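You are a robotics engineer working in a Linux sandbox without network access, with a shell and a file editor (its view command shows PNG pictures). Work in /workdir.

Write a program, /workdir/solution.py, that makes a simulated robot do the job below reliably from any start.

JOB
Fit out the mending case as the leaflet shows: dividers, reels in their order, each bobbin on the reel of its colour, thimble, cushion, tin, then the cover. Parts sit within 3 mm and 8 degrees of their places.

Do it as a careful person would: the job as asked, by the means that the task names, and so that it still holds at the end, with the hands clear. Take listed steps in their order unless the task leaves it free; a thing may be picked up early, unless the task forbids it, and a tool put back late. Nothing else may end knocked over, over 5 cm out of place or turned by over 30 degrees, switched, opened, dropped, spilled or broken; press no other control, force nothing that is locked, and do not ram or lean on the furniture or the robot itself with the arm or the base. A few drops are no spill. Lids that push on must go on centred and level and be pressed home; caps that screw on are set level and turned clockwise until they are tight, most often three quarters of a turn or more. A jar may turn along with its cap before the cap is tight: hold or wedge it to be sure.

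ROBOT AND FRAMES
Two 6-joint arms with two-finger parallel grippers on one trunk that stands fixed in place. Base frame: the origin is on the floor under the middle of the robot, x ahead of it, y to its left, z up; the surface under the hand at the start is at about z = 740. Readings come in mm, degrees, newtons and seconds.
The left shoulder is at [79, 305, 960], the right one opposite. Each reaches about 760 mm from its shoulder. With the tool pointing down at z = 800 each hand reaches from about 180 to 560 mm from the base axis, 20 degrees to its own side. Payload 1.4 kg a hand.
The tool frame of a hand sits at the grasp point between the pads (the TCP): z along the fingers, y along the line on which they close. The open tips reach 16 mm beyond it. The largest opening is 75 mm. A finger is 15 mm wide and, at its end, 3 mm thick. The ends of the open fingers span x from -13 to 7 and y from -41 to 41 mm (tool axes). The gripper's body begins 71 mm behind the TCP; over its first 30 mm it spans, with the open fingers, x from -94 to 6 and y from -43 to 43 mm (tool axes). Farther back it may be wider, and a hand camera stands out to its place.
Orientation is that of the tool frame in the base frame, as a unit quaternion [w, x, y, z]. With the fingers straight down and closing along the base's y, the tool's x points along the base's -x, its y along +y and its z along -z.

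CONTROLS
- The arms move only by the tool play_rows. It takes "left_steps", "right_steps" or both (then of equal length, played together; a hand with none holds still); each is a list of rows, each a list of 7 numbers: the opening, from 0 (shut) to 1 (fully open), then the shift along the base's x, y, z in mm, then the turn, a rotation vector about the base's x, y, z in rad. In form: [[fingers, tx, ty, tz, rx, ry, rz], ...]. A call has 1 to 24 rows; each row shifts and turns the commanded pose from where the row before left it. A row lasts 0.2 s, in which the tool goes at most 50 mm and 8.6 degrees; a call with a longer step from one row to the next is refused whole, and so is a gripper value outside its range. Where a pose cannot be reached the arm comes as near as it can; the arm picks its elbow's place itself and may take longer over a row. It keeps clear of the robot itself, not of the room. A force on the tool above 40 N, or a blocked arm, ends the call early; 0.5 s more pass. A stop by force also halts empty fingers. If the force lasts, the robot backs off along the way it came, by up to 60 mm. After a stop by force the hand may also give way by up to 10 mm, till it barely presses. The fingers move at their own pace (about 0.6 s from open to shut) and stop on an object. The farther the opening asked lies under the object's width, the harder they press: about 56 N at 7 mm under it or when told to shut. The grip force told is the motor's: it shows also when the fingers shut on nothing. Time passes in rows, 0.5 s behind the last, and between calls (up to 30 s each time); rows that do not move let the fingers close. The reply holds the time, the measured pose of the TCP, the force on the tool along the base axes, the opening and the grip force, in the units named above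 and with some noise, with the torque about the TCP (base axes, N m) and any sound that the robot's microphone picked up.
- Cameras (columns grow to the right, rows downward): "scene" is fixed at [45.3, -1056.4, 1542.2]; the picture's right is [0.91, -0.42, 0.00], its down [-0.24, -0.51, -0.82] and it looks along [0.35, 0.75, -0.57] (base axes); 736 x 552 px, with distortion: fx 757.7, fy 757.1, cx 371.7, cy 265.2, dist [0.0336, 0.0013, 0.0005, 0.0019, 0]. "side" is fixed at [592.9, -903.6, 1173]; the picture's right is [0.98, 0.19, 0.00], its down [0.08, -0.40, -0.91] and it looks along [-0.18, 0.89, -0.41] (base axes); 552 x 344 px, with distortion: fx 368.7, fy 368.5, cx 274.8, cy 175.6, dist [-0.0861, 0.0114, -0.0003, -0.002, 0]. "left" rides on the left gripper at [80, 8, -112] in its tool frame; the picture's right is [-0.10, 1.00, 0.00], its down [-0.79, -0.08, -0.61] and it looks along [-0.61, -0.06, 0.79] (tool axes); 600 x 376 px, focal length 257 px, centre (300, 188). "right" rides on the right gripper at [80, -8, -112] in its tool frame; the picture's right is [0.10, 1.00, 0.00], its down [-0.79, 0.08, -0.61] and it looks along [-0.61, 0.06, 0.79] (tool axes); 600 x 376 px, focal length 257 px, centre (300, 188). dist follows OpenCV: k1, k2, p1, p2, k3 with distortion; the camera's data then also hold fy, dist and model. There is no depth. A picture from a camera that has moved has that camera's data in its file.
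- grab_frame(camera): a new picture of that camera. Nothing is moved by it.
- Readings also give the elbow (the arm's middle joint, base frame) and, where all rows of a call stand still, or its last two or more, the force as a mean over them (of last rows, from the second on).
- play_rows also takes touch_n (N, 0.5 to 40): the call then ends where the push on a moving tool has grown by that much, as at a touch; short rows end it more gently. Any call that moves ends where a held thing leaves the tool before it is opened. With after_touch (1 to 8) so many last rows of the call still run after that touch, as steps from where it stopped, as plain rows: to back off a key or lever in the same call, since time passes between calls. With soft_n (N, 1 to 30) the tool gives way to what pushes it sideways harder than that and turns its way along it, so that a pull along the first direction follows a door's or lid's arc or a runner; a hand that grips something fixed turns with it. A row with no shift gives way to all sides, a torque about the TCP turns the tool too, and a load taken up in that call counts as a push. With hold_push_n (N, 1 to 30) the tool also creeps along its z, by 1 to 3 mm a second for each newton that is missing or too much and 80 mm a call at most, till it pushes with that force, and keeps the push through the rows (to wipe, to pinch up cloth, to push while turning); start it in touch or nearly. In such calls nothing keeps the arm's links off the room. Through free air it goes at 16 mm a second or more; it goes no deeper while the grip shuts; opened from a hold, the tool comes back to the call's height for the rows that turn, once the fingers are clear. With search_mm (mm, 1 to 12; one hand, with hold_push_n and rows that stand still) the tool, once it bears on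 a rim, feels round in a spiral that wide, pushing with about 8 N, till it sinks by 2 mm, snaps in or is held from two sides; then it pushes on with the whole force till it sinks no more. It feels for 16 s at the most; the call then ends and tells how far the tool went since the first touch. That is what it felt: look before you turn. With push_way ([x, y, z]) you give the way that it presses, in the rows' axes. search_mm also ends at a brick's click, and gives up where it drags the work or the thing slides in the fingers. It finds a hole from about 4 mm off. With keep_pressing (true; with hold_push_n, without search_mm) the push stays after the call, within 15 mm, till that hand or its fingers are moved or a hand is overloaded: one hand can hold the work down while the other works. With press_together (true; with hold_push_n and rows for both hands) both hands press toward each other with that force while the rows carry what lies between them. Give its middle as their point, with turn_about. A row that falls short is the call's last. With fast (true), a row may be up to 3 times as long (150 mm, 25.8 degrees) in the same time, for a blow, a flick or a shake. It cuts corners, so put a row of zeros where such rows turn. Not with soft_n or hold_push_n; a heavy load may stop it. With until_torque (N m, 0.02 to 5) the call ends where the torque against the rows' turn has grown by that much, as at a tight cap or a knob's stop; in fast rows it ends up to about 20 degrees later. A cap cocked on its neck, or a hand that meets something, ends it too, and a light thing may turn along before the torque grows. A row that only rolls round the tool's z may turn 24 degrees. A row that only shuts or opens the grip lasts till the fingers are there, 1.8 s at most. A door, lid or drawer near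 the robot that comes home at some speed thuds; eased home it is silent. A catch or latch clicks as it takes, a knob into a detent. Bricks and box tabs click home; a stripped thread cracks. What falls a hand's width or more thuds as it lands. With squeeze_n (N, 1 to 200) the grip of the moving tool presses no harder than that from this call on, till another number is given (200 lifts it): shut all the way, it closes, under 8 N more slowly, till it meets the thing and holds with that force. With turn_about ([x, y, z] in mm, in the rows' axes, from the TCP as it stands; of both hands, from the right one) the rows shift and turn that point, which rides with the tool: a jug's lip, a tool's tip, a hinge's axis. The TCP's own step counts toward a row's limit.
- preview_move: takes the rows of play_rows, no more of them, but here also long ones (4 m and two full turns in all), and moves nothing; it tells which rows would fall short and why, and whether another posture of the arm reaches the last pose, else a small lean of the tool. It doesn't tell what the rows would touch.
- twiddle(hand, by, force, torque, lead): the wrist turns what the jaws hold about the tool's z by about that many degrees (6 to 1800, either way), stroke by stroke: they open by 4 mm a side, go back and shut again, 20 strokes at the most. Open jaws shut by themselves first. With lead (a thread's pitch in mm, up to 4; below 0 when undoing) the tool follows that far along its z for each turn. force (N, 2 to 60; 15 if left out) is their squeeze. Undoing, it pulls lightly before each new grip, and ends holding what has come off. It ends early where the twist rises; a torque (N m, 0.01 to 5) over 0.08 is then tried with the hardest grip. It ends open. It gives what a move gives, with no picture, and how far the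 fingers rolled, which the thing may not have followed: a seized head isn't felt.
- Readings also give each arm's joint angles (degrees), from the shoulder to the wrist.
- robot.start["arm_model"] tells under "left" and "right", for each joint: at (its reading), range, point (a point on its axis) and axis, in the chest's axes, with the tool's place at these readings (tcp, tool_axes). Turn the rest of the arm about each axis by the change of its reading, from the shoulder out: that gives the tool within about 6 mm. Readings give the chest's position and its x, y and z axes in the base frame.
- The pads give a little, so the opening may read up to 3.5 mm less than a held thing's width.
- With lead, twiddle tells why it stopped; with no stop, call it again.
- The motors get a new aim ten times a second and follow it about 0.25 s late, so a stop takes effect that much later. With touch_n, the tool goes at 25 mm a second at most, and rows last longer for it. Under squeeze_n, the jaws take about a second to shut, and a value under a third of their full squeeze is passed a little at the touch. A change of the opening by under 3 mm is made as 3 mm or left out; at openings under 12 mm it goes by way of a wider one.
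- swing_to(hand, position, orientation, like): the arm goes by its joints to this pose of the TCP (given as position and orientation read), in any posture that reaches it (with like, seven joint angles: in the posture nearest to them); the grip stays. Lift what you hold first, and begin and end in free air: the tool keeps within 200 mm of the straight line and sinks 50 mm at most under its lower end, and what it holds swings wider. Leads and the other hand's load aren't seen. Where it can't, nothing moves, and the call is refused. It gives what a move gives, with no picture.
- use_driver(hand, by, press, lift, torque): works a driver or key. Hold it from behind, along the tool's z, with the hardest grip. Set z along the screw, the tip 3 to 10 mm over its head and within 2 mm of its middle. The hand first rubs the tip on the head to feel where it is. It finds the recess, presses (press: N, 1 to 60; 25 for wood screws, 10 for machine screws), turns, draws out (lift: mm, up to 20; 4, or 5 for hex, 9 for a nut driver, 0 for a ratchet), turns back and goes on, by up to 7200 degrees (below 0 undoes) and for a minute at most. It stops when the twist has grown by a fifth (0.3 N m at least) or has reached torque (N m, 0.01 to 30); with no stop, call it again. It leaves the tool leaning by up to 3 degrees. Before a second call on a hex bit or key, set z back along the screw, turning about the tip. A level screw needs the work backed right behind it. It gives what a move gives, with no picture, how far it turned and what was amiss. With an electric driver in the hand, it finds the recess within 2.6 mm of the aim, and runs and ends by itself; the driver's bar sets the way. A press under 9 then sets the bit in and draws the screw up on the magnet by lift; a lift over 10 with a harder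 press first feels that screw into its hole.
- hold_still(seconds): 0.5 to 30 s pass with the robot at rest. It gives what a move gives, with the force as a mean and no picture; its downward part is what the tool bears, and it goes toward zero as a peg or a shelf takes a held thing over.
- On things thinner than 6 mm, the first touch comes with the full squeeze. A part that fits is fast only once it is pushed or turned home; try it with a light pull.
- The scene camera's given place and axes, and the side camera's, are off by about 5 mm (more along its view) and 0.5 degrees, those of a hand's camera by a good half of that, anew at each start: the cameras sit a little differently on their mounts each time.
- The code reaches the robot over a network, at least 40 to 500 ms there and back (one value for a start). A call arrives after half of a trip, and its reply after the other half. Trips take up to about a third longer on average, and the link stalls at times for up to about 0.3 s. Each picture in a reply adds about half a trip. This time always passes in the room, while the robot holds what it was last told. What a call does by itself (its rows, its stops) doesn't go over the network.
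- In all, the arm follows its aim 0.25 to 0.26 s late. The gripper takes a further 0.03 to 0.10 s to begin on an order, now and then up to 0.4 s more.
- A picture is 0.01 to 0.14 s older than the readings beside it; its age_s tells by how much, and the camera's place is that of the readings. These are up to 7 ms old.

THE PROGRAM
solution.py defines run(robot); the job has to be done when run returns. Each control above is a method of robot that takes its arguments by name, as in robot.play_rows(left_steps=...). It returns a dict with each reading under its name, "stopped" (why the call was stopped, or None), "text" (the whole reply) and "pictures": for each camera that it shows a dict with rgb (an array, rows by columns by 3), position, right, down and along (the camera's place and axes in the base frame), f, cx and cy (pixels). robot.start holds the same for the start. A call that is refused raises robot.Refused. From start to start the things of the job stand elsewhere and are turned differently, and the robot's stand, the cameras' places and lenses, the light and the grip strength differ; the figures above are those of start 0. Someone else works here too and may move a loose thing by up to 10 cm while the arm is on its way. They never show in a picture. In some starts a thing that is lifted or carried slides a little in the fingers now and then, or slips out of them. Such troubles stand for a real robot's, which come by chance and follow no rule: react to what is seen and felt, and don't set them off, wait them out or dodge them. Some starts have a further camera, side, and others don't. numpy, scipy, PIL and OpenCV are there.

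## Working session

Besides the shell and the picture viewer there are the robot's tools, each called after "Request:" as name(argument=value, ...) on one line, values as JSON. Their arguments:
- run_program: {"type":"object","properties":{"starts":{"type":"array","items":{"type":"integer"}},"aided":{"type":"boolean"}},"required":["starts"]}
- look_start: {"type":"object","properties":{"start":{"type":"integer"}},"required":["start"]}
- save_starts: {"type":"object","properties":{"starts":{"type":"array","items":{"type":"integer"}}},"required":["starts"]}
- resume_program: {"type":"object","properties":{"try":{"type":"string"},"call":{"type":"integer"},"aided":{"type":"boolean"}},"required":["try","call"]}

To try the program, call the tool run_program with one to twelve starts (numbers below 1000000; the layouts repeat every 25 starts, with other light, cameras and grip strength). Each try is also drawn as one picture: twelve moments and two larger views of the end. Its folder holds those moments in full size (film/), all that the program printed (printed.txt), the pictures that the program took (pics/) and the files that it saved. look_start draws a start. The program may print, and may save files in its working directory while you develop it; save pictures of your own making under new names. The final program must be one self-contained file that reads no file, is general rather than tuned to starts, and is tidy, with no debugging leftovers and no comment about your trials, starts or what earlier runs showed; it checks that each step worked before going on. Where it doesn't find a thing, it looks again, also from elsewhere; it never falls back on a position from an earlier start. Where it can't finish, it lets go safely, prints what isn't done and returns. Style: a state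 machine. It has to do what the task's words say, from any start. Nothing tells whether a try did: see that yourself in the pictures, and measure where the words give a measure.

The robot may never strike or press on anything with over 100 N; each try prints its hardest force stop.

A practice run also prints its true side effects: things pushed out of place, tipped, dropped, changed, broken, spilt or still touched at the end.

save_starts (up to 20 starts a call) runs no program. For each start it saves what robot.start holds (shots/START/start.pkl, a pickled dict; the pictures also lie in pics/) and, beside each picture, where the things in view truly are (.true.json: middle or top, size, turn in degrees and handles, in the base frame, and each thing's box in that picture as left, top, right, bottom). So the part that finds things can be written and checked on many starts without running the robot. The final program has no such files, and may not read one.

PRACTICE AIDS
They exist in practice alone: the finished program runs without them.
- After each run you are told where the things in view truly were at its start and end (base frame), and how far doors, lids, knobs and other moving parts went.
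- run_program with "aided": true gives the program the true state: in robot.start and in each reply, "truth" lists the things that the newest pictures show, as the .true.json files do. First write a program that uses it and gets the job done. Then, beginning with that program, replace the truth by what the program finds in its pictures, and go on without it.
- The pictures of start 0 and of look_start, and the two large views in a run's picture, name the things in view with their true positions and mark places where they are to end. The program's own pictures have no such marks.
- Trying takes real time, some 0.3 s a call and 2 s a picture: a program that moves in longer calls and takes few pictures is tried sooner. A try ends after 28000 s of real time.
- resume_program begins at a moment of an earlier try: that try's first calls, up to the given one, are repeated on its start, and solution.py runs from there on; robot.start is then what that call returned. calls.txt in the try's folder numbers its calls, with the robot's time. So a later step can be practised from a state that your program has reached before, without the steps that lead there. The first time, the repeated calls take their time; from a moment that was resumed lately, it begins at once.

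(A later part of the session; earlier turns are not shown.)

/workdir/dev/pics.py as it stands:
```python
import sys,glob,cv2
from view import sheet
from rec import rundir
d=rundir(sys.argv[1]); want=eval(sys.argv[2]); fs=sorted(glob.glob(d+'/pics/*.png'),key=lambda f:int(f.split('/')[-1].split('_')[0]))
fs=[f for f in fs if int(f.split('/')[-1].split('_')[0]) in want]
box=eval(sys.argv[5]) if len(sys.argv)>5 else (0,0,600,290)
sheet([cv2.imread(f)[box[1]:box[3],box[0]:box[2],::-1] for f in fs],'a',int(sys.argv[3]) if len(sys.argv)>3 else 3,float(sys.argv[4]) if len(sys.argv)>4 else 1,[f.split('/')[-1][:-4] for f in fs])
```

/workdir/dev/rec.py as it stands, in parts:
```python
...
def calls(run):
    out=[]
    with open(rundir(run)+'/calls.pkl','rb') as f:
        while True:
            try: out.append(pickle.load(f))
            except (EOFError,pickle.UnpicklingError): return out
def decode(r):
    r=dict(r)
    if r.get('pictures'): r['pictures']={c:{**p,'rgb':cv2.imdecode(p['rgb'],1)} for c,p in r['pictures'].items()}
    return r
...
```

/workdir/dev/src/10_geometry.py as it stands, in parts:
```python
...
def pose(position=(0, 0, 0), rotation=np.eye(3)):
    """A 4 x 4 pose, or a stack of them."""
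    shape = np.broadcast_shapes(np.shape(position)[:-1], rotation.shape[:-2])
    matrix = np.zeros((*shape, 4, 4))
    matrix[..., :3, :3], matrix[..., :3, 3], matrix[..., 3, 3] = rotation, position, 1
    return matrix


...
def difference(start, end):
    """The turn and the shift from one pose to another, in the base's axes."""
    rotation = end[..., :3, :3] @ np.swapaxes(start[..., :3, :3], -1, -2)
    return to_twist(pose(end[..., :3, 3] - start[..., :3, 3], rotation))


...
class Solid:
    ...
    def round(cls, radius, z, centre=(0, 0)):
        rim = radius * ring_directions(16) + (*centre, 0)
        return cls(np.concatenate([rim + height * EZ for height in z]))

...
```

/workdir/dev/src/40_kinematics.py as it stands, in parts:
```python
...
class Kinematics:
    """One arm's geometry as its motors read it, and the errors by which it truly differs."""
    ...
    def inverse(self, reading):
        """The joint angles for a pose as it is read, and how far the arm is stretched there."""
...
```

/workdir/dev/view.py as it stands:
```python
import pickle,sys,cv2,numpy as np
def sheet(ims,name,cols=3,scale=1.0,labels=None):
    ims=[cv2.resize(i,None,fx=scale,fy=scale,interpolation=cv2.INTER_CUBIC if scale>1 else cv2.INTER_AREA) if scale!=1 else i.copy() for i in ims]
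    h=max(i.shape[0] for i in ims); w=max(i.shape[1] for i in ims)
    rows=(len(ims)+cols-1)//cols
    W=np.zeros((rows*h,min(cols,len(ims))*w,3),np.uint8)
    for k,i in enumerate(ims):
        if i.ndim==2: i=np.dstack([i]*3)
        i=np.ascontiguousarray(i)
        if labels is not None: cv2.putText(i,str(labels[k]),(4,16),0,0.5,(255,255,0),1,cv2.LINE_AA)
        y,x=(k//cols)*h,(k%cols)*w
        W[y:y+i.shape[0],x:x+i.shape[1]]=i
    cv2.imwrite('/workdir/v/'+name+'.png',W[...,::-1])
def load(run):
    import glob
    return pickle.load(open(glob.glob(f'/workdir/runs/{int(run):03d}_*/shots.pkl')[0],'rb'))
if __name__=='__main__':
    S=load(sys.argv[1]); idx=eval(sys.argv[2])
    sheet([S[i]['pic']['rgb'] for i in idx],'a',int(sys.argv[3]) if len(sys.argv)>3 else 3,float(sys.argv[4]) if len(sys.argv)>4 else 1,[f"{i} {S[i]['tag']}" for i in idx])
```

```bash
cd /workdir/runs; awk '$1>=372 && $1<=392' 019_start24/log.txt | cut -c1-150; echo; awk '$1>=420 && $1<=800' 019_start24/log.txt | grep -v "fit case 3 0\.[89]" | grep -v "STATE PLAN\|STATE CHECK\|STATE SEAT" | cut -c1-130 | awk '$1<470 || $1>585'
```

```text
372    fit case 3 0.93 262 [-0.1 -0.1 -0.   0.4  0.3 -0.1]
372    fit green reel 3 0.97 78 [-0.5 -0.9 -0.   0.1 -0.2  1. ]
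372 PRINT in place: green reel
372 STATE PLAN  t=373 cpu=11
372 STATE PICK black reel left tilt 15 cost 22 from [254.  39.] yaw -60 to [90. 33.] yaw 0 seat True t=373 cpu=11
377    fit black reel 3 0.91 81 [-0.  -0.  -0.   1.4 -0.9  0.1]
380    fit black reel 3 0.00 0 [-0.  -0.   0.  -0.6  0.2 -0. ]
380    fit black reel 5 0.00 0 [-0.  -0.   0.  -0.6  0.1 -0. ]
380 PRINT PICK: the black reel is not where it was
380 STATE RECOVER  t=385 cpu=11
381 STATE PLAN  t=386 cpu=11
381 STATE SEARCH  t=386 cpu=11
387    found black reel [255.5 -30.3 740. ] 0.0
387 STATE PLAN  t=392 cpu=11
387 STATE PICK black reel left tilt 15 cost 21 from [256. -30.] yaw -60 to [90. 33.] yaw 0 seat True t=392 cpu=11
391    fit black reel 3 0.84 76 [-0.  -0.  -0.  -0.7 -0.9  0. ]

424    fit red bobbin 3 0.97 61 [-0.  -0.   0.   0.1 -1.  -0.2]
427    fit red bobbin 3 0.94 61 [-0.  -0.   0.  -0.8  1.  -0.2]
429   hold red bobbin [-0.   0.1 -0.2 -0.6 -1.2  0.1] F [ 0.3 -0.3  0.4] w 20.2
433    fit red bobbin 3 0.81 43 [-0.  -0.1 -0.   0.7  0.1 -0.1]
436    fit case 3 1.00 151 [-0.4  0.2 -0.1 -1.6  1.7 -1.8]
436    fit red bobbin 3 0.73 38 [ 0.  -0.1  0.   0.2 -0.  -0.1]
436   sight [-0.4 -0.9 -0.  -1.3 -3.4 42.8] F [-2.9 -2.9  0.3] w 20.2
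439    fit red bobbin 3 0.79 42 [-0.  -0.1  0.   0.1 -0.  -0.1]
439   sight [-0.   0.2  0.2 -3.3 -1.7 20.9] F [0.9 1.1 0.4] w 20.2
442    fit red bobbin 3 0.66 34 [-0.  -0.1  0.   0.   0.  -0. ]
442   sight [ 0.  -0.   0.2  1.3 -0.7 22.1] F [-1.9 -3.3 -0.2] w 20.2
445    fit red bobbin 3 0.78 41 [-0.  -0.1  0.   0.1  0.  -0. ]
445   sight [ 0.   0.2 -0.1 -2.4  1.5 18.6] F [ 2.7  3.3 -0.4] w 20.2
448    fit red bobbin 3 0.66 34 [-0.  -0.1  0.   0.1 -0.  -0. ]
448   sight [ 0.1 -0.4 -0.1  2.5  1.8 23.2] F [-1.8 -3.3 -0.6] w 20.2
451    fit red bobbin 3 0.24 12 [-0.   0.1  0.   0.1  0.2  0. ]
451   sight [ 0.2 -1.   0.4  4.6  1.8 15.5] F [-3.2 -2.8  9.6] w 20.2
453    fit red bobbin 3 0.25 13 [ 0.   0.1 -0.   0.1  0.1  0. ]
453   sight [ 0.2 -1.   0.4  5.   1.8 15.2] F [-2.5 -2.9  9.7] w 20.2
457    fit red bobbin 3 0.39 20 [-0.   0.1  0.   1.1  0.1  0.1]
457   sight [-0.   0.  -0.1 -2.6 -0.1 16.2] F [ 2.9  3.1 -0.7] w 20.2
460    fit red bobbin 3 0.38 20 [ 0.   0.1  0.  -0.5 -0.1 -0.3]
460   sight [-0.2  0.1 -0.2  0.1  0.2 23.4] F [-2.3 -3.2 -0.4] w 20.2
463    fit red bobbin 3 0.28 15 [-0.   0.1 -0.  -0.5 -0.  -0.3]
463   sight [ 0.   0.5 -0.1 -2.1 -0.3  9.5] F [-1.1 -0.4  0.8] w 20.2
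466    fit red bobbin 3 0.38 8 [ 0.   0.  -0.   0.4 -0.1  0.2]
466   sight [ 0.4 -0.   0.4 -0.8  0.2  0.8] F [0.5 0.8 7.8] w 19.8
586    fit black bobbin 3 0.80 28 [ 0.   0.2  0.   0.4 -0.5  0.2]
586 PRINT in place: black bobbin
586 STATE PICK thimble right tilt 5 cost 13 from [ 343. -312.] yaw 0 to [-90. -33.] yaw 105 seat True t=578 cpu=16
591    fit thimble 3 1.00 25 [-0.  -0.  -0.   3.3  1.7  0.1]
594    fit thimble 3 1.00 30 [-0.  -0.   0.  -0.2  1.5  0. ]
596   hold thimble [-0.1  0.   0.  -0.9 -0.8 -1.2] F [ 1.1 -0.7  0.7] w 17.3
600    fit thimble 3 0.63 16 [ 0.  -0.1 -0.  -0.4 -0.1 -0.1]
603    fit thimble 3 0.79 21 [ 0.  -0.3 -0.   0.1 -0.1  0.2]
603   sight [ 0.5 -0.8 -0.2  1.8  1.9 37.8] F [-3.2 -4.4 -0.5] w 17.3
606    fit thimble 3 0.61 16 [ 0.  -0.  -0.  -0.1  0.  -0. ]
606   sight [ 0.1  0.6 -0.1 -3.9  0.  20. ] F [ 2.1  2.6 -1.1] w 17.3
609    fit thimble 3 0.61 16 [ 0.  -0.1 -0.   0.1 -0.   0.1]
609   sight [-0.3 -0.3 -0.1  2.1 -0.7 20.4] F [-0.2  0.   0.4] w 17.3
612    fit thimble 3 0.52 14 [ 0. -0.  0. -0. -0. -0.]
612   sight [-0.2  0.1 -0.  -1.1 -1.1 17.8] F [ 1.7  2.5 -1.3] w 17.3
615    fit thimble 3 0.60 17 [ 0.  -0.1 -0.   0.  -0.   0.1]
615   sight [ 0.  -0.2 -0.1  1.8  0.2 20.9] F [-1.7 -3.   0.5] w 17.3
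618    fit thimble 3 0.75 20 [ 0.  -0.1 -0.  -0.   0.   0. ]
618   sight [ 0.2 -0.   0.  -2.1 -0.   6.8] F [ 0.  -0.4  0. ] w 17.3
621    fit thimble 3 0.72 19 [ 0.  -0.1 -0.   0.   0.   0. ]
621   sight [ 0.2  0.1  0.3 -2.1 -0.1  1.4] F [-1.8 -3.1  4.3] w 17.3
627    fit thimble 3 1.00 26 [-0.  -0.6 -0.  -0.8 -0.1 -0. ]
627 PRINT in place: thimble
627 STATE PICK cushion right tilt 25 cost 53 from [ 591. -102.] yaw 15 to [-30. -33.] yaw 180 seat True t=617 cpu=17
631    fit cushion 3 0.88 87 [-0.   0.  -0.   1.2  1.6  0.3]
634    fit cushion 3 0.85 85 [-0.   0.  -0.  -0.7  0.1  0.3]
636   hold cushion [-0.2 -0.2 -0.1  1.6 -0.  -1.4] F [-4.3 -1.7  0.6] w 40.0
640    fit cushion 3 0.44 38 [ 0.   0.   0.   0.4 -0.1  0.1]
643    fit cushion 3 0.40 36 [ 0.  -0.   0.  -0.4  0.2  0.1]
643   sight [-0.6  0.2 -0.2 -0.6  2.6 35.5] F [0.  0.2 0.9] w 40.0
646    fit cushion 3 0.43 31 [ 0.   0.1 -0.   0.8  0.2  0.3]
646   sight [ 1.  -0.1 -0.1 -1.2 -0.  14.1] F [-0.3 -0.4  0.1] w 40.0
649    fit case 3 0.77 94 [ 0.1 -0.   0.  -1.   0.1  0.3]
649    fit cushion 3 0.36 24 [-0.  -0.1 -0.   0.2 -0.   0. ]
649   sight [ 0.2 -0.2  0.3 -1.2  0.1  9.9] F [ 1.8  1.  -0.6] w 40.0
652    fit case 3 0.73 80 [-0.2 -0.1  0.3 -1.8 -0.9 -1.6]
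652    fit cushion 3 0.46 30 [-0.  -0.1 -0.   0.3 -0.   0. ]
652   sight [-0.4  0.  -0.1 -0.5 -2.   7.7] F [ 0.9 -1.  10.9] w 40.0
654    fit case 3 0.75 91 [-0.3 -0.1  0.1  0.1 -0.  -1.6]
654    fit cushion 3 0.45 29 [-0.  -0.1 -0.   0.2 -0.  -0.1]
654   sight [-0.5 -0.1 -0.2 -0.2 -2.1  7.6] F [ 0.1 -1.7 10.2] w 40.0
658    fit cushion 3 0.42 29 [ 0.  -0.1 -0.   0.1 -0.   0. ]
658   sight [0.4 0.  0.1 1.2 1.9 9.4] F [-0.3 -0.8 -0.7] w 40.0
661    fit cushion 3 0.40 29 [ 0. -0.  0. -0.  0.  0.]
661   sight [ 0.3  0.   0.   1.5 -0.6 12.7] F [-1.2 -0.1 -0.3] w 40.0
664    fit cushion 3 0.46 32 [ 0.  -0.1  0.  -0.1  0.1  0. ]
664   sight [ 0.  -0.1  0.1  1.3  1.1 10.4] F [ 1.4  1.3 -0.5] w 40.0
667    fit cushion 3 0.44 31 [ 0.  0.  0. -0.  0. -0.]
667   sight [ 0.  -0.1  0.1  0.2  0.2 11.6] F [ 0.4  0.  -0.9] w 40.0
670    fit case 3 0.65 65 [-0.  -0.  -0.1 -0.5 -0.3  0. ]
670    fit case 5 0.66 66 [ 0.  -0.  -0.1 -0.5 -0.3  0.1]
670 PRINT SEAT: the case is not where it was
670 STATE RECOVER  t=656 cpu=18
671 STATE SEARCH  t=658 cpu=18
678    found case [399.7  44.8 739.6] -52.8
678 STATE PICK cushion right tilt 25 cost 49 from [ 245. -446.] yaw -35 to [-30. -33.] yaw 150 seat True t=670 cpu=19
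682    fit case 3 0.77 117 [-0.1 -0.1  0.  -1.4  1.6  0.4]
682    fit cushion 3 0.34 30 [-0.  -0.1  0.  -0.9 -0.1 -0.2]
682   sight [-0.3  0.4 -0.3 -2.4  1.5 30.6] F [ 1.5  0.7 -0.8] w 40.0
685    fit case 3 0.76 125 [-0.2  0.1 -0.   0.3 -0.1  0.4]
685    fit cushion 3 0.31 22 [ 0.   0.1  0.  -0.4  0.   0.1]
685   sight [ 0.1  0.1 -0.  -0.7 -0.6 12.6] F [-1.9 -0.7  0.9] w 40.0
688    fit case 3 0.75 106 [-0.1  0.1  0.1 -1.  -0.2 -0.3]
688    fit cushion 3 0.30 19 [ 0.  -0.1  0.   0.2 -0.1 -0.1]
688   sight [-0.  -0.2 -0.  -0.1  0.1  0.9] F [-0.4 -0.5  3.4] w 40.0
694    fit cushion 3 0.82 62 [-0.2 -0.2 -0.   0.  -0.5  0.7]
694 PRINT in place: cushion
694 STATE PICK tin right tilt 15 cost 24 from [ 475. -210.] yaw 15 to [ 30. -33.] yaw 150 seat True t=689 cpu=20
698    fit tin 3 0.82 108 [-0.   0.   0.  -2.   0.3 -0.4]
701    fit tin 3 0.88 115 [-0.   0.   0.   0.2 -0.8 -0.7]
704   hold tin [-0.2  0.2  0.3 -0.1 -0.3 -1.2] F [1.9 0.3 0.4] w 33.1
708    fit tin 3 0.85 99 [-0.   0.3 -0.   0.6  0.1  0.1]
711    fit tin 3 0.91 105 [ 0.1  0.1 -0.  -0.4  0.   0.3]
711   sight [-0.2 -0.1 -0.3  1.1  2.3 36.9] F [-1.   0.4  0.3] w 33.1
714    fit case 3 0.68 120 [-0.3 -0.1 -0.2  0.5  0.   0.1]
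714    fit tin 3 0.93 103 [-0.   0.   0.  -0.1 -0.1  0.1]
714   sight [ 0.1  0.2  0.2 -1.9 -0.5 11.2] F [-0.3  0.  -0.2] w 33.1
717    fit case 3 0.58 94 [-0.3  0.   0.2 -0.5  0.1  0.2]
717    fit case 5 0.51 75 [ 0.2 -0.1  0.4 -0.4 -2.3  1.4]
717    fit tin 3 0.91 105 [-0. -0.  0.  0. -0.  0.]
717   sight [-0.2 -0.   0.4  0.8 -1.  11.4] F [-1.7 -1.5  0.3] w 33.1
720    fit case 3 0.70 127 [-0.2  0.1  0.  -0.1  0.3  0.4]
720    fit tin 3 0.92 103 [-0.  0.  0.  0. -0. -0.]
720   sight [ 0.2 -0.  -0.1 -1.2 -0.2 10.4] F [ 2.3  1.8 -0.5] w 33.1
723    fit case 3 0.62 112 [-0.2 -0.   0.2 -0.1 -0.4  0.1]
723    fit case 5 0.62 113 [-0.3 -0.   0.2 -0.1 -0.4  0.1]
723    fit tin 3 0.82 77 [ 0.  -0.1 -0.   0.3  0.  -0.1]
723   sight [ 0.2 -0.3 -0.1  0.9  1.2  0.3] F [0.2 0.  1.8] w 33.1
729    fit tin 3 0.77 86 [-0.3  0.3 -0.  -0.3  0.5 -0.4]
729 PRINT in place: tin
729 STATE PICK cover left tilt 30 cost 17 from [628. 354.] yaw -4 to [0. 0.] yaw 0 seat True t=722 cpu=21
734    fit cover 3 0.27 28 [-0.  -0.   2.2 -0.2  2.1  0. ]
737    fit cover 3 0.23 25 [-0.  -0.   0.3 -0.6  0.3 -0.1]
737    fit cover 5 0.27 29 [-0.  -0.   0.1  2.5  0.6  0.1]
739   hold cover [-0.  -0.1  0.1 -1.4  0.2 -0.2] F [-4.2  0.1 -1.2] w 24.5
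743    fit cover 3 0.36 38 [-0.  -0.1 -1.6  0.   0.6 -0.1]
746    fit case 3 0.18 40 [-0.3 -0.   1.2  1.9 -1.  -0. ]
746    fit case 5 0.19 43 [-0.3 -0.1  1.4  1.  -3.3  0.5]
746   sight [-0.1  0.2  0.2 -5.2 -1.3 48.4] F [ 1.4 -1.9 -2.5] w 24.5
749    fit case 3 0.20 43 [-0.3  0.1  1.2  1.  -2.5 -0.4]
749    fit case 5 0.16 32 [-0.4 -0.1 -3.3  2.6 -5.7 -0.2]
749   sight [-0.6 -0.  -0.3  0.2 -1.3 31.6] F [-2.   0.7 -2.3] w 24.5
752    fit case 3 0.19 40 [-0.3 -0.1  1.3  0.1 -2.7 -0.1]
752    fit case 5 0.18 38 [-0.3 -0.   1.2  0.7 -2.8 -0.3]
752   sight [-0.5 -0.   0.2 -0.7 -2.1 28.2] F [-2.7  0.1 -2.8] w 24.5
755    fit case 3 0.20 42 [-0.2 -0.1  1.2  0.1 -1.9  0.1]
755    fit case 5 0.35 65 [-0.8 -0.2 -2.1  1.7 -9.   0. ]
755   sight [-0.3 -0.1  0.  -0.7 -1.4 28.1] F [-0.3 -1.2 -2.6] w 24.5
758    fit case 3 0.18 37 [-0.1  0.1  1.2  0.9 -1.5 -0.5]
758    fit case 5 0.35 68 [-0.7 -0.1 -2.2  1.7 -8.1 -0.2]
758   sight [-0.1  0.1 -0.   1.  -0.  29.6] F [-3.8  1.5 -2.1] w 24.5
761    fit case 3 0.20 38 [-0.2  0.2  0.7 -0.8 -1.8 -0.7]
761    fit case 5 0.22 42 [-0.4 -0.1 -2.5 -0.7 -5.1 -0. ]
761   sight [-0.1 -0.8 -0.   4.5  0.1 20.8] F [-2.5  2.1  5. ] w 24.5
763    fit case 3 0.21 41 [-0.2  0.2  0.5  0.3 -2.  -1.3]
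763    fit case 5 0.23 43 [-0.3 -0.  -2.5 -0.5 -5.1  0. ]
763   sight [-0.1 -0.8 -0.   4.5  0.1 20.8] F [-2.   0.7  5.7] w 24.5
767    fit case 3 0.17 35 [-0.4  0.   1.2  0.5 -0.  -0. ]
767    fit case 5 0.24 49 [-0.7 -0.3 -1.3  0.4 -5.2  0.6]
767   sight [ 0.7  0.2 -0.3 -0.2  2.8 29.2] F [ 0.4 -0.1 -4. ] w 24.5
770    fit case 3 0.14 31 [-0.3 -0.   1.   1.3 -0.3  0.5]
770    fit case 5 0.14 29 [-0.4 -0.3 -2.8  1.9 -4.   1. ]
770   sight [ 0.2  0.  -0.3 -0.6  1.2 28.6] F [ 1.1 -1.3 -2.6] w 24.5
773    fit case 3 0.14 29 [-0.1  0.   1.1  1.1 -0.9  0.3]
773    fit case 5 0.15 31 [-0.5 -0.3 -3.3  1.6 -4.   0.8]
773   sight [ 0.1 -0.   0.   0.8  0.2 29.6] F [-1.1  0.8 -4. ] w 24.5
776    fit case 3 0.15 30 [-0.1  0.1  0.4 -0.8 -0.3 -0.3]
776    fit case 5 0.26 48 [-0.4 -0.1 -1.4 -1.1 -6.6  0.2]
776   sight [-0.3 -0.7  0.1  2.8 -0.9 20.8] F [-1.2  1.4  5.4] w 24.5
778    fit case 3 0.14 28 [-0.2  0.1  0.2 -1.  -0.3 -0.3]
778    fit case 5 0.25 46 [-0.4 -0.1 -1.3 -1.3 -6.6  0.2]
778   sight [-0.3 -0.7  1.1  3.  -0.8 20.8] F [-0.8  1.2  6.2] w 24.5
782    fit case 3 0.16 34 [-0.1  0.   1.5  0.7 -0.2  0.3]
782    fit case 5 0.18 39 [-0.5 -0.1  0.3  0.7 -2.4  0.3]
782   sight [ 0.3 -0.2  0.3  1.3 -0.  29.8] F [ 0.4 -0.9 -4.1] w 24.5
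785    fit case 3 0.16 33 [-0.3 -0.   0.9 -0.  -0.8  0.2]
785    fit case 5 0.19 41 [-0.3 -0.   0.7  0.5 -2.5 -0.1]
785   sight [ 0.   0.2 -0.1 -1.4  0.5 30.6] F [-0.7  0.7 -3.8] w 24.5
788    fit case 3 0.14 30 [-0.3 -0.1  0.7  0.1 -1.3  0.2]
788    fit case 5 0.17 36 [-0.2 -0.1  1.3 -0.1 -2.8  0.1]
788   sight [-0.2  0.2  0.  -0.8 -0.3 29.4] F [-1.6  1.3 -3.4] w 24.5
791    fit case 3 0.14 27 [-0.2  0.1  1.  -1.2  0.5 -0.6]
791    fit case 5 0.18 36 [-0.3  0.1  1.  -1.6 -3.9 -0.2]
791   sight [-0.7 -1.  -0.1  4.5 -2.6 20.5] F [-0.5  1.3  6.9] w 24.5
793    fit case 3 0.14 28 [-0.2  0.1  1.3 -1.3  0.4 -0.6]
793    fit case 5 0.18 35 [-0.2  0.2  1.3 -1.1 -3.7 -0.5]
793   sight [-0.7 -1.  -1.1  4.4 -2.7 20.5] F [-0.9  0.7  5.5] w 24.5
797    fit case 3 0.15 33 [ 0.1 -0.   1.3  1.   0.1  0.4]
797    fit case 5 0.16 34 [-0.2 -0.1  0.5  0.6 -2.1  0.5]
797   sight [ 0.4 -0.1 -0.2  0.1  0.8 29.8] F [ 1.1 -1.  -4.3] w 24.5
800    fit case 3 0.15 31 [-0.2 -0.   0.8  0.4  0.9  0. ]
800    fit case 5 0.18 37 [-0.2 -0.1  0.8  0.1 -3.4  0.2]
800   sight [ 0.   0.2 -0.1 -0.1  0.5 30.9] F [-2.   1.1 -2.8] w 24.5
```

View /workdir/runs/019_start24/film.png

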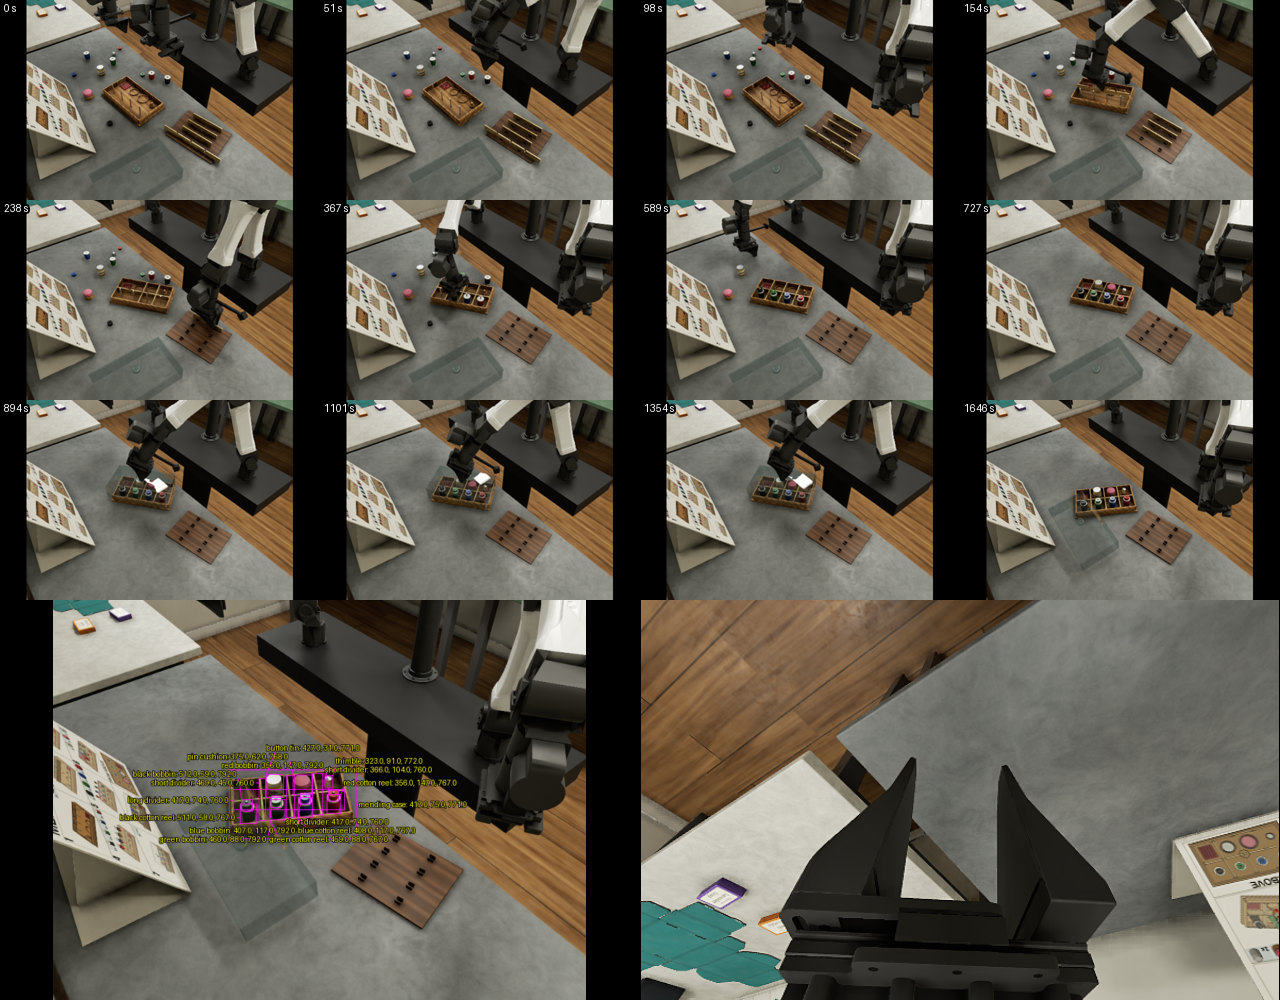

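```bash
cd /workdir/dev; python pics.py 19 "[734,737,743,746,749,761]" 3 0.9 "(0,0,600,376)"; cat > t32.py <<'EOF'
from lib import *
from rec import *
C=calls(19); K={'left':Kinematics(1),'right':Kinematics(-1)}
def rd(r,s):
    w,x,y,z=r[s+'_orientation']; return pose(r[s+'_position'],Rotation.from_quat([x,y,z,w]).as_matrix())
last=None
for n,name,kw,r in C:
    if 'right_position' not in r: continue
    if 434<=n<=466 or 601<=n<=616:
        s='right'; q=K[s].inverse(rd(r,s))[0]; q0=K[s].inverse(rd(last,s))[0]
        if name=='play_rows':
            T=rd(last,s)
            for row in kw[s+'_steps']: T=pose(T[:3,3]+row[1:4],Rotation.from_rotvec(row[4:]).as_matrix()@T[:3,:3])
            print(n,len(kw[s+'_steps']),'cmd',K[s].inverse(T)[0]-q0,'err',q-K[s].inverse(T)[0],rd(r,s)[:3,3]-T[:3,3],r[s+'_ft_force'])
        else: print(n,'   still',' '*47,q-q0,rd(r,s)[:3,3]-rd(last,s)[:3,3],r[s+'_ft_force'])
    last=r
EOF
python t32.py
```

```text
434 16 cmd [ 61.85  53.32 -96.19  34.46 -15.22 -49.21] err [-0.42 -0.11  0.14 -0.39 -0.11 -0.22] [ 3.79 -1.29  0.58] [-5.0, -7.3, -0.7]
435    still                                                 [ 0.08  0.03 -0.12  0.09  0.03  0.07] [-0.5  0.5  0.3] [-2.9, -2.9, 0.3]
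437 3 cmd [ 0.24  2.59 -0.11 -1.56 -0.32  0.32] err [ 0.12 -0.76  1.35 -0.51  0.02 -0.33] [-2.07 -1.47  0.4 ] [3.2, 4.2, 0.3]
438    still                                                 [ 0.    0.1  -0.09  0.11 -0.04  0.06] [-0.3 -0.1 -0.5] [0.9, 1.1, 0.4]
440 1 cmd [ 0.18  0.82 -1.54  0.47  0.12  0.36] err [-0.08  0.38 -0.82  0.42 -0.1  -0.32] [1.3  0.49 0.4 ] [-3.0, -3.7, -0.2]
441    still                                                 [-0.    0.05 -0.12  0.07 -0.   -0.  ] [0.1 0.1 0.1] [-1.9, -3.3, -0.2]
443 1 cmd [ 0.11 -0.43  1.06 -0.62  0.16  0.3 ] err [ 0.16 -0.03  0.43 -0.11  0.1   0.34] [-2.07 -0.32 -1.8 ] [3.6, 3.9, -0.2]
444    still                                                 [-0.03 -0.1   0.25 -0.19 -0.13 -0.11] [-0.1 -0.1 -0.2] [2.7, 3.3, -0.4]
446 1 cmd [-0.16  0.38 -1.24  0.61 -0.06 -0.31] err [ 0.13  0.03 -0.34  0.07  0.17  0.41] [-0.07  1.59  1.4 ] [-5.6, -6.2, 0.2]
447    still                                                 [-0.01  0.11 -0.32  0.21 -0.   -0.01] [0.3 0.2 0.5] [-1.8, -3.3, -0.6]
449 4 cmd [-0.17  0.43  2.59 -2.58 -0.05 -0.28] err [-0.01 -0.79  0.16 -0.32 -0.05 -0.13] [1.54 2.   6.49] [-2.1, -3.2, 9.5]
450    still                                                 [-0.    0.04 -0.11  0.06 -0.   -0.  ] [0.1 0.1 0.1] [-3.2, -2.8, 9.6]
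452    still                                                 [-0.    0.05 -0.09  0.04 -0.   -0.  ] [0.1 0.1 0. ] [-2.5, -2.9, 9.7]
454 2 cmd [ 0.   -0.42 -1.21  1.63  0.    0.  ] err [-0.04  1.04 -0.77  0.5   0.    0.01] [-0.31 -0.98 -5.87] [-3.5, -4.1, 0.9]
455 1 cmd [-0.07 -1.03  1.26  0.05  0.24  0.26] err [-0.01 -0.09  0.94 -1.01 -0.02 -0.07] [ 0.14 -0.06 -3.26] [4.7, 7.9, -0.3]
456    still                                                 [ 0.    0.08 -0.05  0.07 -0.05  0.01] [-0.3 -0.1 -0.5] [2.9, 3.1, -0.7]
458 1 cmd [-0.02  0.67 -2.38  1.66 -0.06 -0.06] err [ 0.09 -0.17 -0.09  0.36  0.18  0.11] [-0.72 -0.35  1.76] [-3.7, -5.9, -0.9]
459    still                                                 [-0.01  0.04 -0.11  0.02 -0.1   0.01] [0.  0.4 0.2] [-2.3, -3.2, -0.4]
461 4 cmd [-0.07  0.49  2.59 -3.16 -0.24 -0.2 ] err [ 0.01 -0.2   0.03  0.39  0.29  0.24] [-0.35 -1.32  1.38] [0.9, 0.3, 0.7]
462    still                                                 [ 0.01  0.2  -0.38  0.33  0.05  0.  ] [ 0.  -0.1 -0.1] [-1.1, -0.4, 0.8]
464 3 cmd [ 0.03  0.6   1.46 -2.53  0.01 -0.08] err [-0.1  -0.8   0.88 -0.07 -0.5  -0.32] [-1.4  -1.37  2.88] [2.0, 2.9, 7.8]
465    still                                                 [-0.01  0.12 -0.13  0.11 -0.05 -0.01] [-0.1 -0.1 -0.5] [0.5, 0.8, 7.8]
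601 11 cmd [ 58.35  37.76 -71.78  33.75   0.23   6.07] err [-0.09  0.37 -0.34 -0.46 -0.37  0.3 ] [ 1.03  2.54 -1.71] [-2.4, -4.0, 0.4]
602    still                                                 [ 0.1  -0.11  0.18 -0.17  0.06  0.  ] [-0.5  0.5  0.1] [-3.2, -4.4, -0.5]
604 2 cmd [-0.01  1.65  1.22 -1.99  0.44 -0.23] err [ 0.02 -0.4   0.43  0.48 -0.03  0.05] [-2.01 -2.35  1.71] [2.9, 3.8, 0.0]
605    still                                                 [-0.01 -0.02  0.07 -0.04 -0.   -0.01] [ 0.  -0.1 -0.1] [2.1, 2.6, -1.1]
607 1 cmd [ 0.01  0.48 -0.75 -0.31  0.1  -0.08] err [ 0.21  0.66 -1.37  0.75  0.33  0.1 ] [0.27 1.91 0.44] [-3.6, -5.2, -0.5]
608    still                                                 [-0.11 -0.1   0.08 -0.03 -0.1  -0.  ] [ 0.5 -0.3  0.5] [-0.2, 0.0, 0.4]
610 1 cmd [-0.   -0.25  0.84 -0.34 -0.3  -0.07] err [ 0.06 -0.13  0.45 -0.32  0.29  0.02] [-0.02 -0.64 -0.92] [2.0, 2.7, -0.9]
611    still                                                 [-0.01 -0.03  0.06 -0.03 -0.   -0.01] [ 0.  -0.1  0. ] [1.7, 2.5, -1.3]
613 1 cmd [ 0.03  0.17 -0.61  0.33 -0.22  0.  ] err [-0.11  0.43 -1.11  0.72 -0.14  0.03] [1.11 0.67 1.2 ] [-1.9, -2.5, 0.8]
614    still                                                 [-0.01  0.02 -0.04  0.02 -0.   -0.01] [0.1 0.  0. ] [-1.7, -3.0, 0.5]
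616 4 cmd [ 0.01  0.59  2.31 -2.66  0.02 -0.07] err [ 0.02 -0.43  0.72 -0.16 -0.08  0.09] [-1.33 -1.11  0.57] [0.4, 0.7, -0.1]
```

View /workdir/v/a.png

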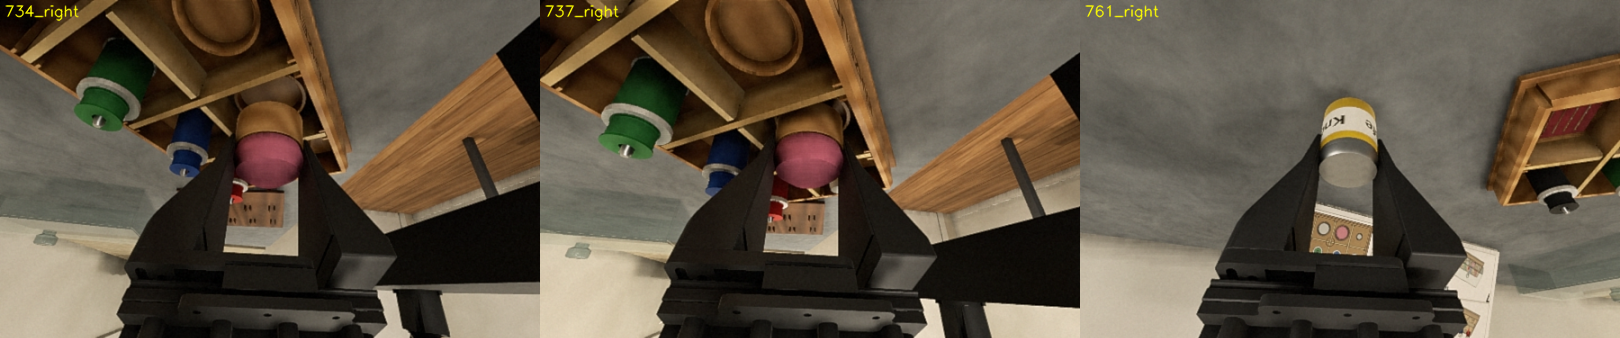

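```bash
cd /workdir/dev; cat > pics.py <<'EOF'
import sys,cv2
from view import sheet
from rec import *
want=eval(sys.argv[2]); box=eval(sys.argv[5]) if len(sys.argv)>5 else (0,0,600,290)
C=[c for c in calls(sys.argv[1]) if c[0] in want and c[3].get('pictures') and c[1]!='start']
sheet([list(decode(c[3])['pictures'].values())[0]['rgb'][box[1]:box[3],box[0]:box[2]] for c in C],'a',int(sys.argv[3]) if len(sys.argv)>3 else 3,float(sys.argv[4]) if len(sys.argv)>4 else 1,[c[0] for c in C])
EOF
python pics.py 19 "[734,737,743,746,749,761]" 3 0.9 "(0,0,600,376)"; cat > t32.py <<'EOF'
from lib import *
from rec import *
C=calls(19); K={'left':Kinematics(1),'right':Kinematics(-1)}
def rd(r,s):
    w,x,y,z=r[s+'_orientation']; return pose(r[s+'_position'],Rotation.from_quat([x,y,z,w]).as_matrix())
A={s:rd(C[0][3],s) for s in K}; k=0
for n,name,kw,r in C:
    if name!='play_rows' or n>700: continue
    s='right' if 'right_steps' in kw else 'left'; T=A[s]
    for row in kw[s+'_steps']: T=pose(T[:3,3]+row[1:4],Rotation.from_rotvec(row[4:]).as_matrix()@T[:3,:3])
    A[s]=T; k+=1
    if k%12==0 or 434<=n<=466: print(n,s,difference(T,rd(r,s)).round(1),r[s+'_ft_force'])
print(C[334][3]['text'])
EOF
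python t32.py
```

```text
125 left [-0.2 -0.3  0.1 -0.7 -0.9 -0.2] [0.3, 0.8, -0.4]
149 left [-0.4 -0.1 -0.2 -1.  -0.1  1.5] [-0.5, 0.0, 0.0]
171 left [-0.2  0.4 -0.1 -1.3 -0.   0.2] [0.9, 0.1, -1.5]
197 left [ 0.  -0.  -0.1 -2.  -2.   1.3] [0.1, -0.2, 1.8]
225 left [ 0.3 -0.  -0.  -1.7 -0.1  1.3] [-1.4, 1.0, 0.3]
249 left [-0.   0.2  0.2 -1.6  0.4 -0. ] [2.5, -2.4, -0.4]
273 left [ 0.  -0.1 -0.1 -1.1 -1.2 -0.2] [1.3, -1.9, -2.1]
301 right [ 0.2  0.   0.  -0.6  3.4 -1.2] [-0.8, -0.3, 0.0]
327 right [-0.1 -0.1  0.2  1.7  1.9  4.6] [3.2, 2.8, 6.6]
349 right [-0.1 -0.   0.1  0.2  5.1  1.5] [-5.2, -4.5, -0.9]
375 left [-0.1  0.  -0.   1.2 -1.5 -0.6] [1.8, -2.8, -0.5]
399 left [ 0.  -0.1 -0.2 -0.2  0.6 -0.2] [-0.9, 0.0, -1.5]
425 right [0.2 0.1 0.2 1.5 4.4 0.5] [-1.3, 0.4, 0.9]
434 right [ 0.  -0.1 -0.1  4.6  2.4  1.7] [-5.0, -7.3, -0.7]
437 right [-0.1 -0.2  0.3  2.   1.4  2.4] [3.2, 4.2, 0.3]
440 right [-0.2 -0.1  0.5  3.1  1.8  2.3] [-3.0, -3.7, -0.2]
443 right [-0.4  0.1  0.3  1.1  1.6  0.6] [3.6, 3.9, -0.2]
446 right [-0.1 -0.   0.1  0.9  3.1  1.8] [-5.6, -6.2, 0.2]
449 right [ 0.6 -0.6  0.3  2.7  5.3  8.8] [-2.1, -3.2, 9.5]
454 right [ 0.  -0.1  0.2  2.6  4.5  3. ] [-3.5, -4.1, 0.9]
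455 right [ 0.1 -0.2  0.3  2.8  4.5 -0.3] [4.7, 7.9, -0.3]
458 right [-0.1 -0.2  0.2  1.8  4.   1. ] [-3.7, -5.9, -0.9]
461 right [-0.3 -0.1 -0.1  1.4  3.1  2.6] [0.9, 0.3, 0.7]
464 right [-0.2  0.2  0.3  0.   1.6  5.3] [2.0, 2.9, 7.8]
481 right [-0.2 -0.1 -0.   1.5  4.1  0.5] [-3.0, 0.6, 1.2]
509 right [-0.   0.2 -0.1  0.8  2.7  2. ] [-0.7, -1.6, 1.0]
529 left [-0.1 -0.2 -0.3 -1.5  1.   2.7] [-0.5, 0.4, 1.0]
557 left [-0.3 -0.3 -0.3 -0.9 -1.5  0.5] [-6.0, 2.4, 1.3]
583 left [ 0.1  0.1 -0.2 -1.3 -0.1 -1.8] [3.9, -3.4, -2.5]
607 right [-0.3  0.2  0.1 -0.7  5.6  0.3] [-3.6, -5.2, -0.5]
635 right [0.3 0.3 0.3 1.4 6.2 2.1] [-4.9, -2.4, 1.8]
665 right [-0.1  0.1  0.  -1.3  3.6 -0.3] [-1.3, -0.2, -1.0]
691 right [-0.3 -0.1  0.3  0.8  4.4 -0.2] [-0.4, 0.6, -0.4]
time: 445.3
left_position: [255.9, 449.6, 945.8]
left_orientation: [0.01, -0.293, 0.956, -0.005]
left_ft_force: [0.8, 0.2, -0.4]
left_wrist_torque: [0.01, 0.0, -0.01]
left_width: 39.2
left_grasp_force: 0.1
left_joint angles: [-37.4, 3.8, 0.0, 108.4, 67.0, 89.1, -3.4]
left_elbow: [90.1, 323.2, 1223.0]
right_position: [376.5, 127.9, 826.9]
right_orientation: [0.142, -0.451, 0.877, 0.083]
right_ft_force: [3.2, 4.2, 0.3]
right_wrist_torque: [-0.07, 0.01, -0.01]
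right_width: 20.2
right_grasp_force: 22.1
right_joint angles: [53.1, 58.7, 0.0, 51.6, 50.9, 88.6, -1.0]
right_elbow: [207.1, -103.9, 1097.2]
right joints allow a turn about the tool's z of: [120.0, -120.0]
chest position: [-0.0, 0.0, 960.0]
chest axes: [[1.0, 0.0, 0.0], [0.0, 1.0, 0.0], [0.0, 0.0, 1.0]]
```

View /workdir/v/a.png

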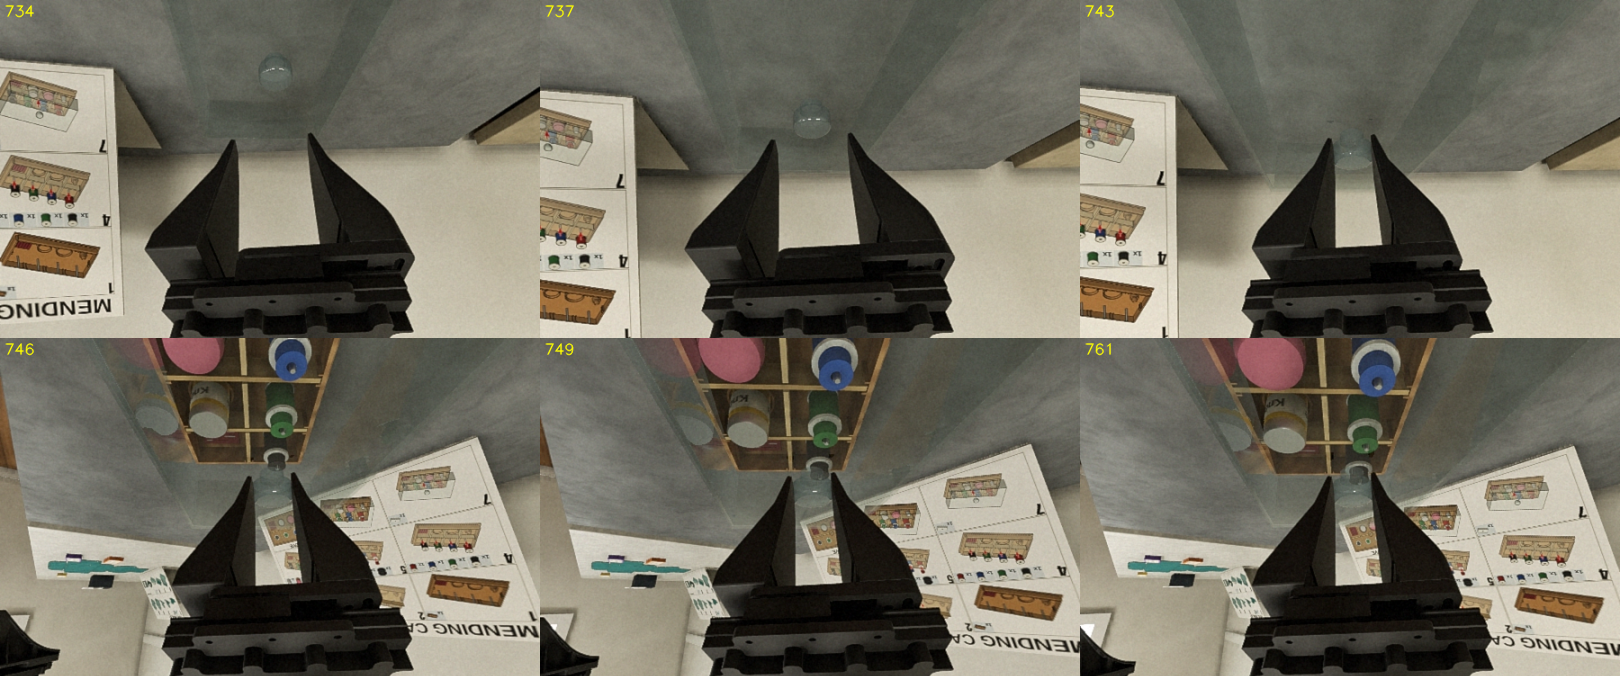

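```bash
cd /workdir/dev; ls -l --time-style=+%T /workdir/runs/019_start24/ck | awk '{print $6,$7}' | sort | grep PICK | tr '\n' ' '; cat > t32.py <<'EOF'
from lib import *
from rec import *
K={'left':Kinematics(1),'right':Kinematics(-1)}
def rd(r,s):
    w,x,y,z=r[s+'_orientation']; return pose(r[s+'_position'],Rotation.from_quat([x,y,z,w]).as_matrix())
C=calls('018_start24')+calls(19)[1:]
A={s:rd(C[0][3],s) for s in K}; D=[]
for i,(n,name,kw,r) in enumerate(C):
    if name!='play_rows' or n>740: continue
    s='right' if 'right_steps' in kw else 'left'; T=T0=A[s]; Tp=T
    for row in kw[s+'_steps']: Tp=T; T=pose(T[:3,3]+row[1:4],Rotation.from_rotvec(row[4:]).as_matrix()@T[:3,:3])
    A[s]=T; q=K[s].inverse(T)[0]; dq=q-K[s].inverse(T0)[0]; dl=q-K[s].inverse(Tp)[0]
    r2=C[i+1][3] if C[i+1][1]=='hold_still' else None
    if abs(r[s+'_ft_force'][2])<3 and np.abs(dq).max()>0 and r2: D.append((s,q,dq,dl,K[s].inverse(rd(r,s))[0]-q,K[s].inverse(rd(r2,s))[0]-q,difference(T,rd(r,s)),difference(T,rd(r2,s)),len(kw[s+'_steps'])))
pickle.dump(D,open('mv.pkl','wb'))
for s in K:
    d=[x for x in D if x[0]==s]; q,dq,dl,e1,e2,c1,c2,n=[np.array([x[k] for x in d]) for k in range(1,9)]
    print(s,len(d),'mean',c2.mean(0),'std',c1.std(0),c2.std(0),'\n  joint mean',e2.mean(0),'std',e2.std(0))
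    for nm,m in(('short',np.abs(dq).max(1)<3),('mid',(np.abs(dq).max(1)>=3)&(np.abs(dq).max(1)<12)),('long',np.abs(dq).max(1)>=12)): print('  ',nm,m.sum(),c2[m].mean(0),c2[m].std(0))
    for j in range(6):
        X=np.c_[np.ones(len(d)),np.tanh(dl[:,j]/.3),np.tanh(dl[:,j]/3)]; b=np.linalg.lstsq(X,e2[:,j],rcond=None)[0]; print('  j',j,b,(e2[:,j]-X@b).std().round(2),'autocorr',np.corrcoef(e2[1:,j],e2[:-1,j])[0,1].round(2))
    print('  autocorr',[np.corrcoef(c2[1:,j],c2[:-1,j])[0,1].round(2) for j in range(6)]); print(np.corrcoef(e2[:,1:4].T))
EOF
python t32.py
```

```text
21:32:54 124_PICK.pk 21:34:11 160_PICK.pk 21:35:14 195_PICK.pk 21:36:28 229_PICK.pk 21:37:44 263_PICK.pk 21:38:50 300_PICK.pk 21:40:05 335_PICK.pk 21:40:50 372_PICK.pk 21:41:08 387_PICK.pk 21:42:02 419_PICK.pk 21:43:41 472_PICK.pk 21:44:55 513_PICK.pk 21:46:09 549_PICK.pk 21:47:20 586_PICK.pk 21:48:51 627_PICK.pk 21:51:08 678_PICK.pk 21:51:54 694_PICK.pk 21:52:41 729_PICK.pk 22:02:02 881_PICK.pk 22:09:31 1019_PICK.pk 22:13:40 1139_PICK.pk 22:18:08 1268_PICK.pk 22:22:48 1412_PICK.pk 22:27:38 1547_PICK.pk 22:33:16 1685_PICK.pk 22:38:19 1814_PICK.pk left 93 mean [ 0.   -0.03 -0.13 -0.21  0.03  0.74] std [0.19 0.21 0.22 1.23 1.11 1.48] [0.18 0.2  0.22 1.17 1.18 1.56] 
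  joint mean [-0.01 -0.16  0.08  0.05  0.01  0.12] std [0.15 0.42 0.62 0.46 0.17 0.26]
   short 18 [-0.03  0.   -0.22 -0.54  0.34  1.01] [0.19 0.18 0.14 0.56 0.49 0.96]
   mid 34 [ 0.01 -0.04 -0.12 -0.28  0.2   0.55] [0.19 0.17 0.17 0.91 0.88 1.33]
   long 41 [ 0.01 -0.03 -0.1   0.   -0.26  0.77] [0.17 0.24 0.27 1.48 1.5  1.9 ]
  j 0 [-0.01 -0.03  0.13] 0.14 autocorr 0.22
  j 1 [-0.13 -0.19  0.14] 0.4 autocorr 0.45
  j 2 [ 0.08  0.02 -0.08] 0.62 autocorr 0.3
  j 3 [ 0.01 -0.11 -0.07] 0.43 autocorr 0.13
  j 4 [ 0.01 -0.22  0.11] 0.15 autocorr 0.31
  j 5 [ 0.11 -0.23 -0.04] 0.22 autocorr 0.15
  autocorr [np.float64(0.12), np.float64(0.19), np.float64(0.07), np.float64(0.32), np.float64(0.32), np.float64(0.24)]
[[ 1.   -0.81  0.34]
 [-0.81  1.   -0.76]
 [ 0.34 -0.76  1.  ]]
right 87 mean [-0.    0.03 -0.02 -0.   -0.07 -0.32] std [0.17 0.18 0.16 1.31 1.18 1.47] [0.17 0.16 0.16 1.27 1.23 1.4 ] 
  joint mean [-0.01  0.07 -0.03 -0.02 -0.02  0.02] std [0.17 0.35 0.63 0.45 0.17 0.24]
   short 28 [-0.01  0.03 -0.01 -0.03 -0.19 -0.35] [0.17 0.2  0.15 1.12 1.08 1.04]
   mid 28 [-0.03  0.07 -0.04 -0.05 -0.   -0.72] [0.13 0.12 0.16 0.91 1.13 1.44]
   long 31 [ 0.03  0.01 -0.03  0.07 -0.01  0.06] [0.19 0.13 0.16 1.62 1.42 1.54]
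  j 0 [-0.01 -0.13  0.16] 0.17 autocorr 0.29
  j 1 [ 0.07 -0.14  0.22] 0.34 autocorr 0.1
  j 2 [-0.02 -0.1   0.47] 0.6 autocorr 0.1
  j 3 [-0.03 -0.26  0.27] 0.43 autocorr 0.16
  j 4 [-0.02 -0.26  0.25] 0.15 autocorr 0.28
  j 5 [ 0.04 -0.25  0.1 ] 0.21 autocorr 0.51
  autocorr [np.float64(0.27), np.float64(0.23), np.float64(0.38), np.float64(0.18), np.float64(0.29), np.float64(0.15)]
[[ 1.   -0.84  0.47]
 [-0.84  1.   -0.83]
 [ 0.47 -0.83  1.  ]]
```

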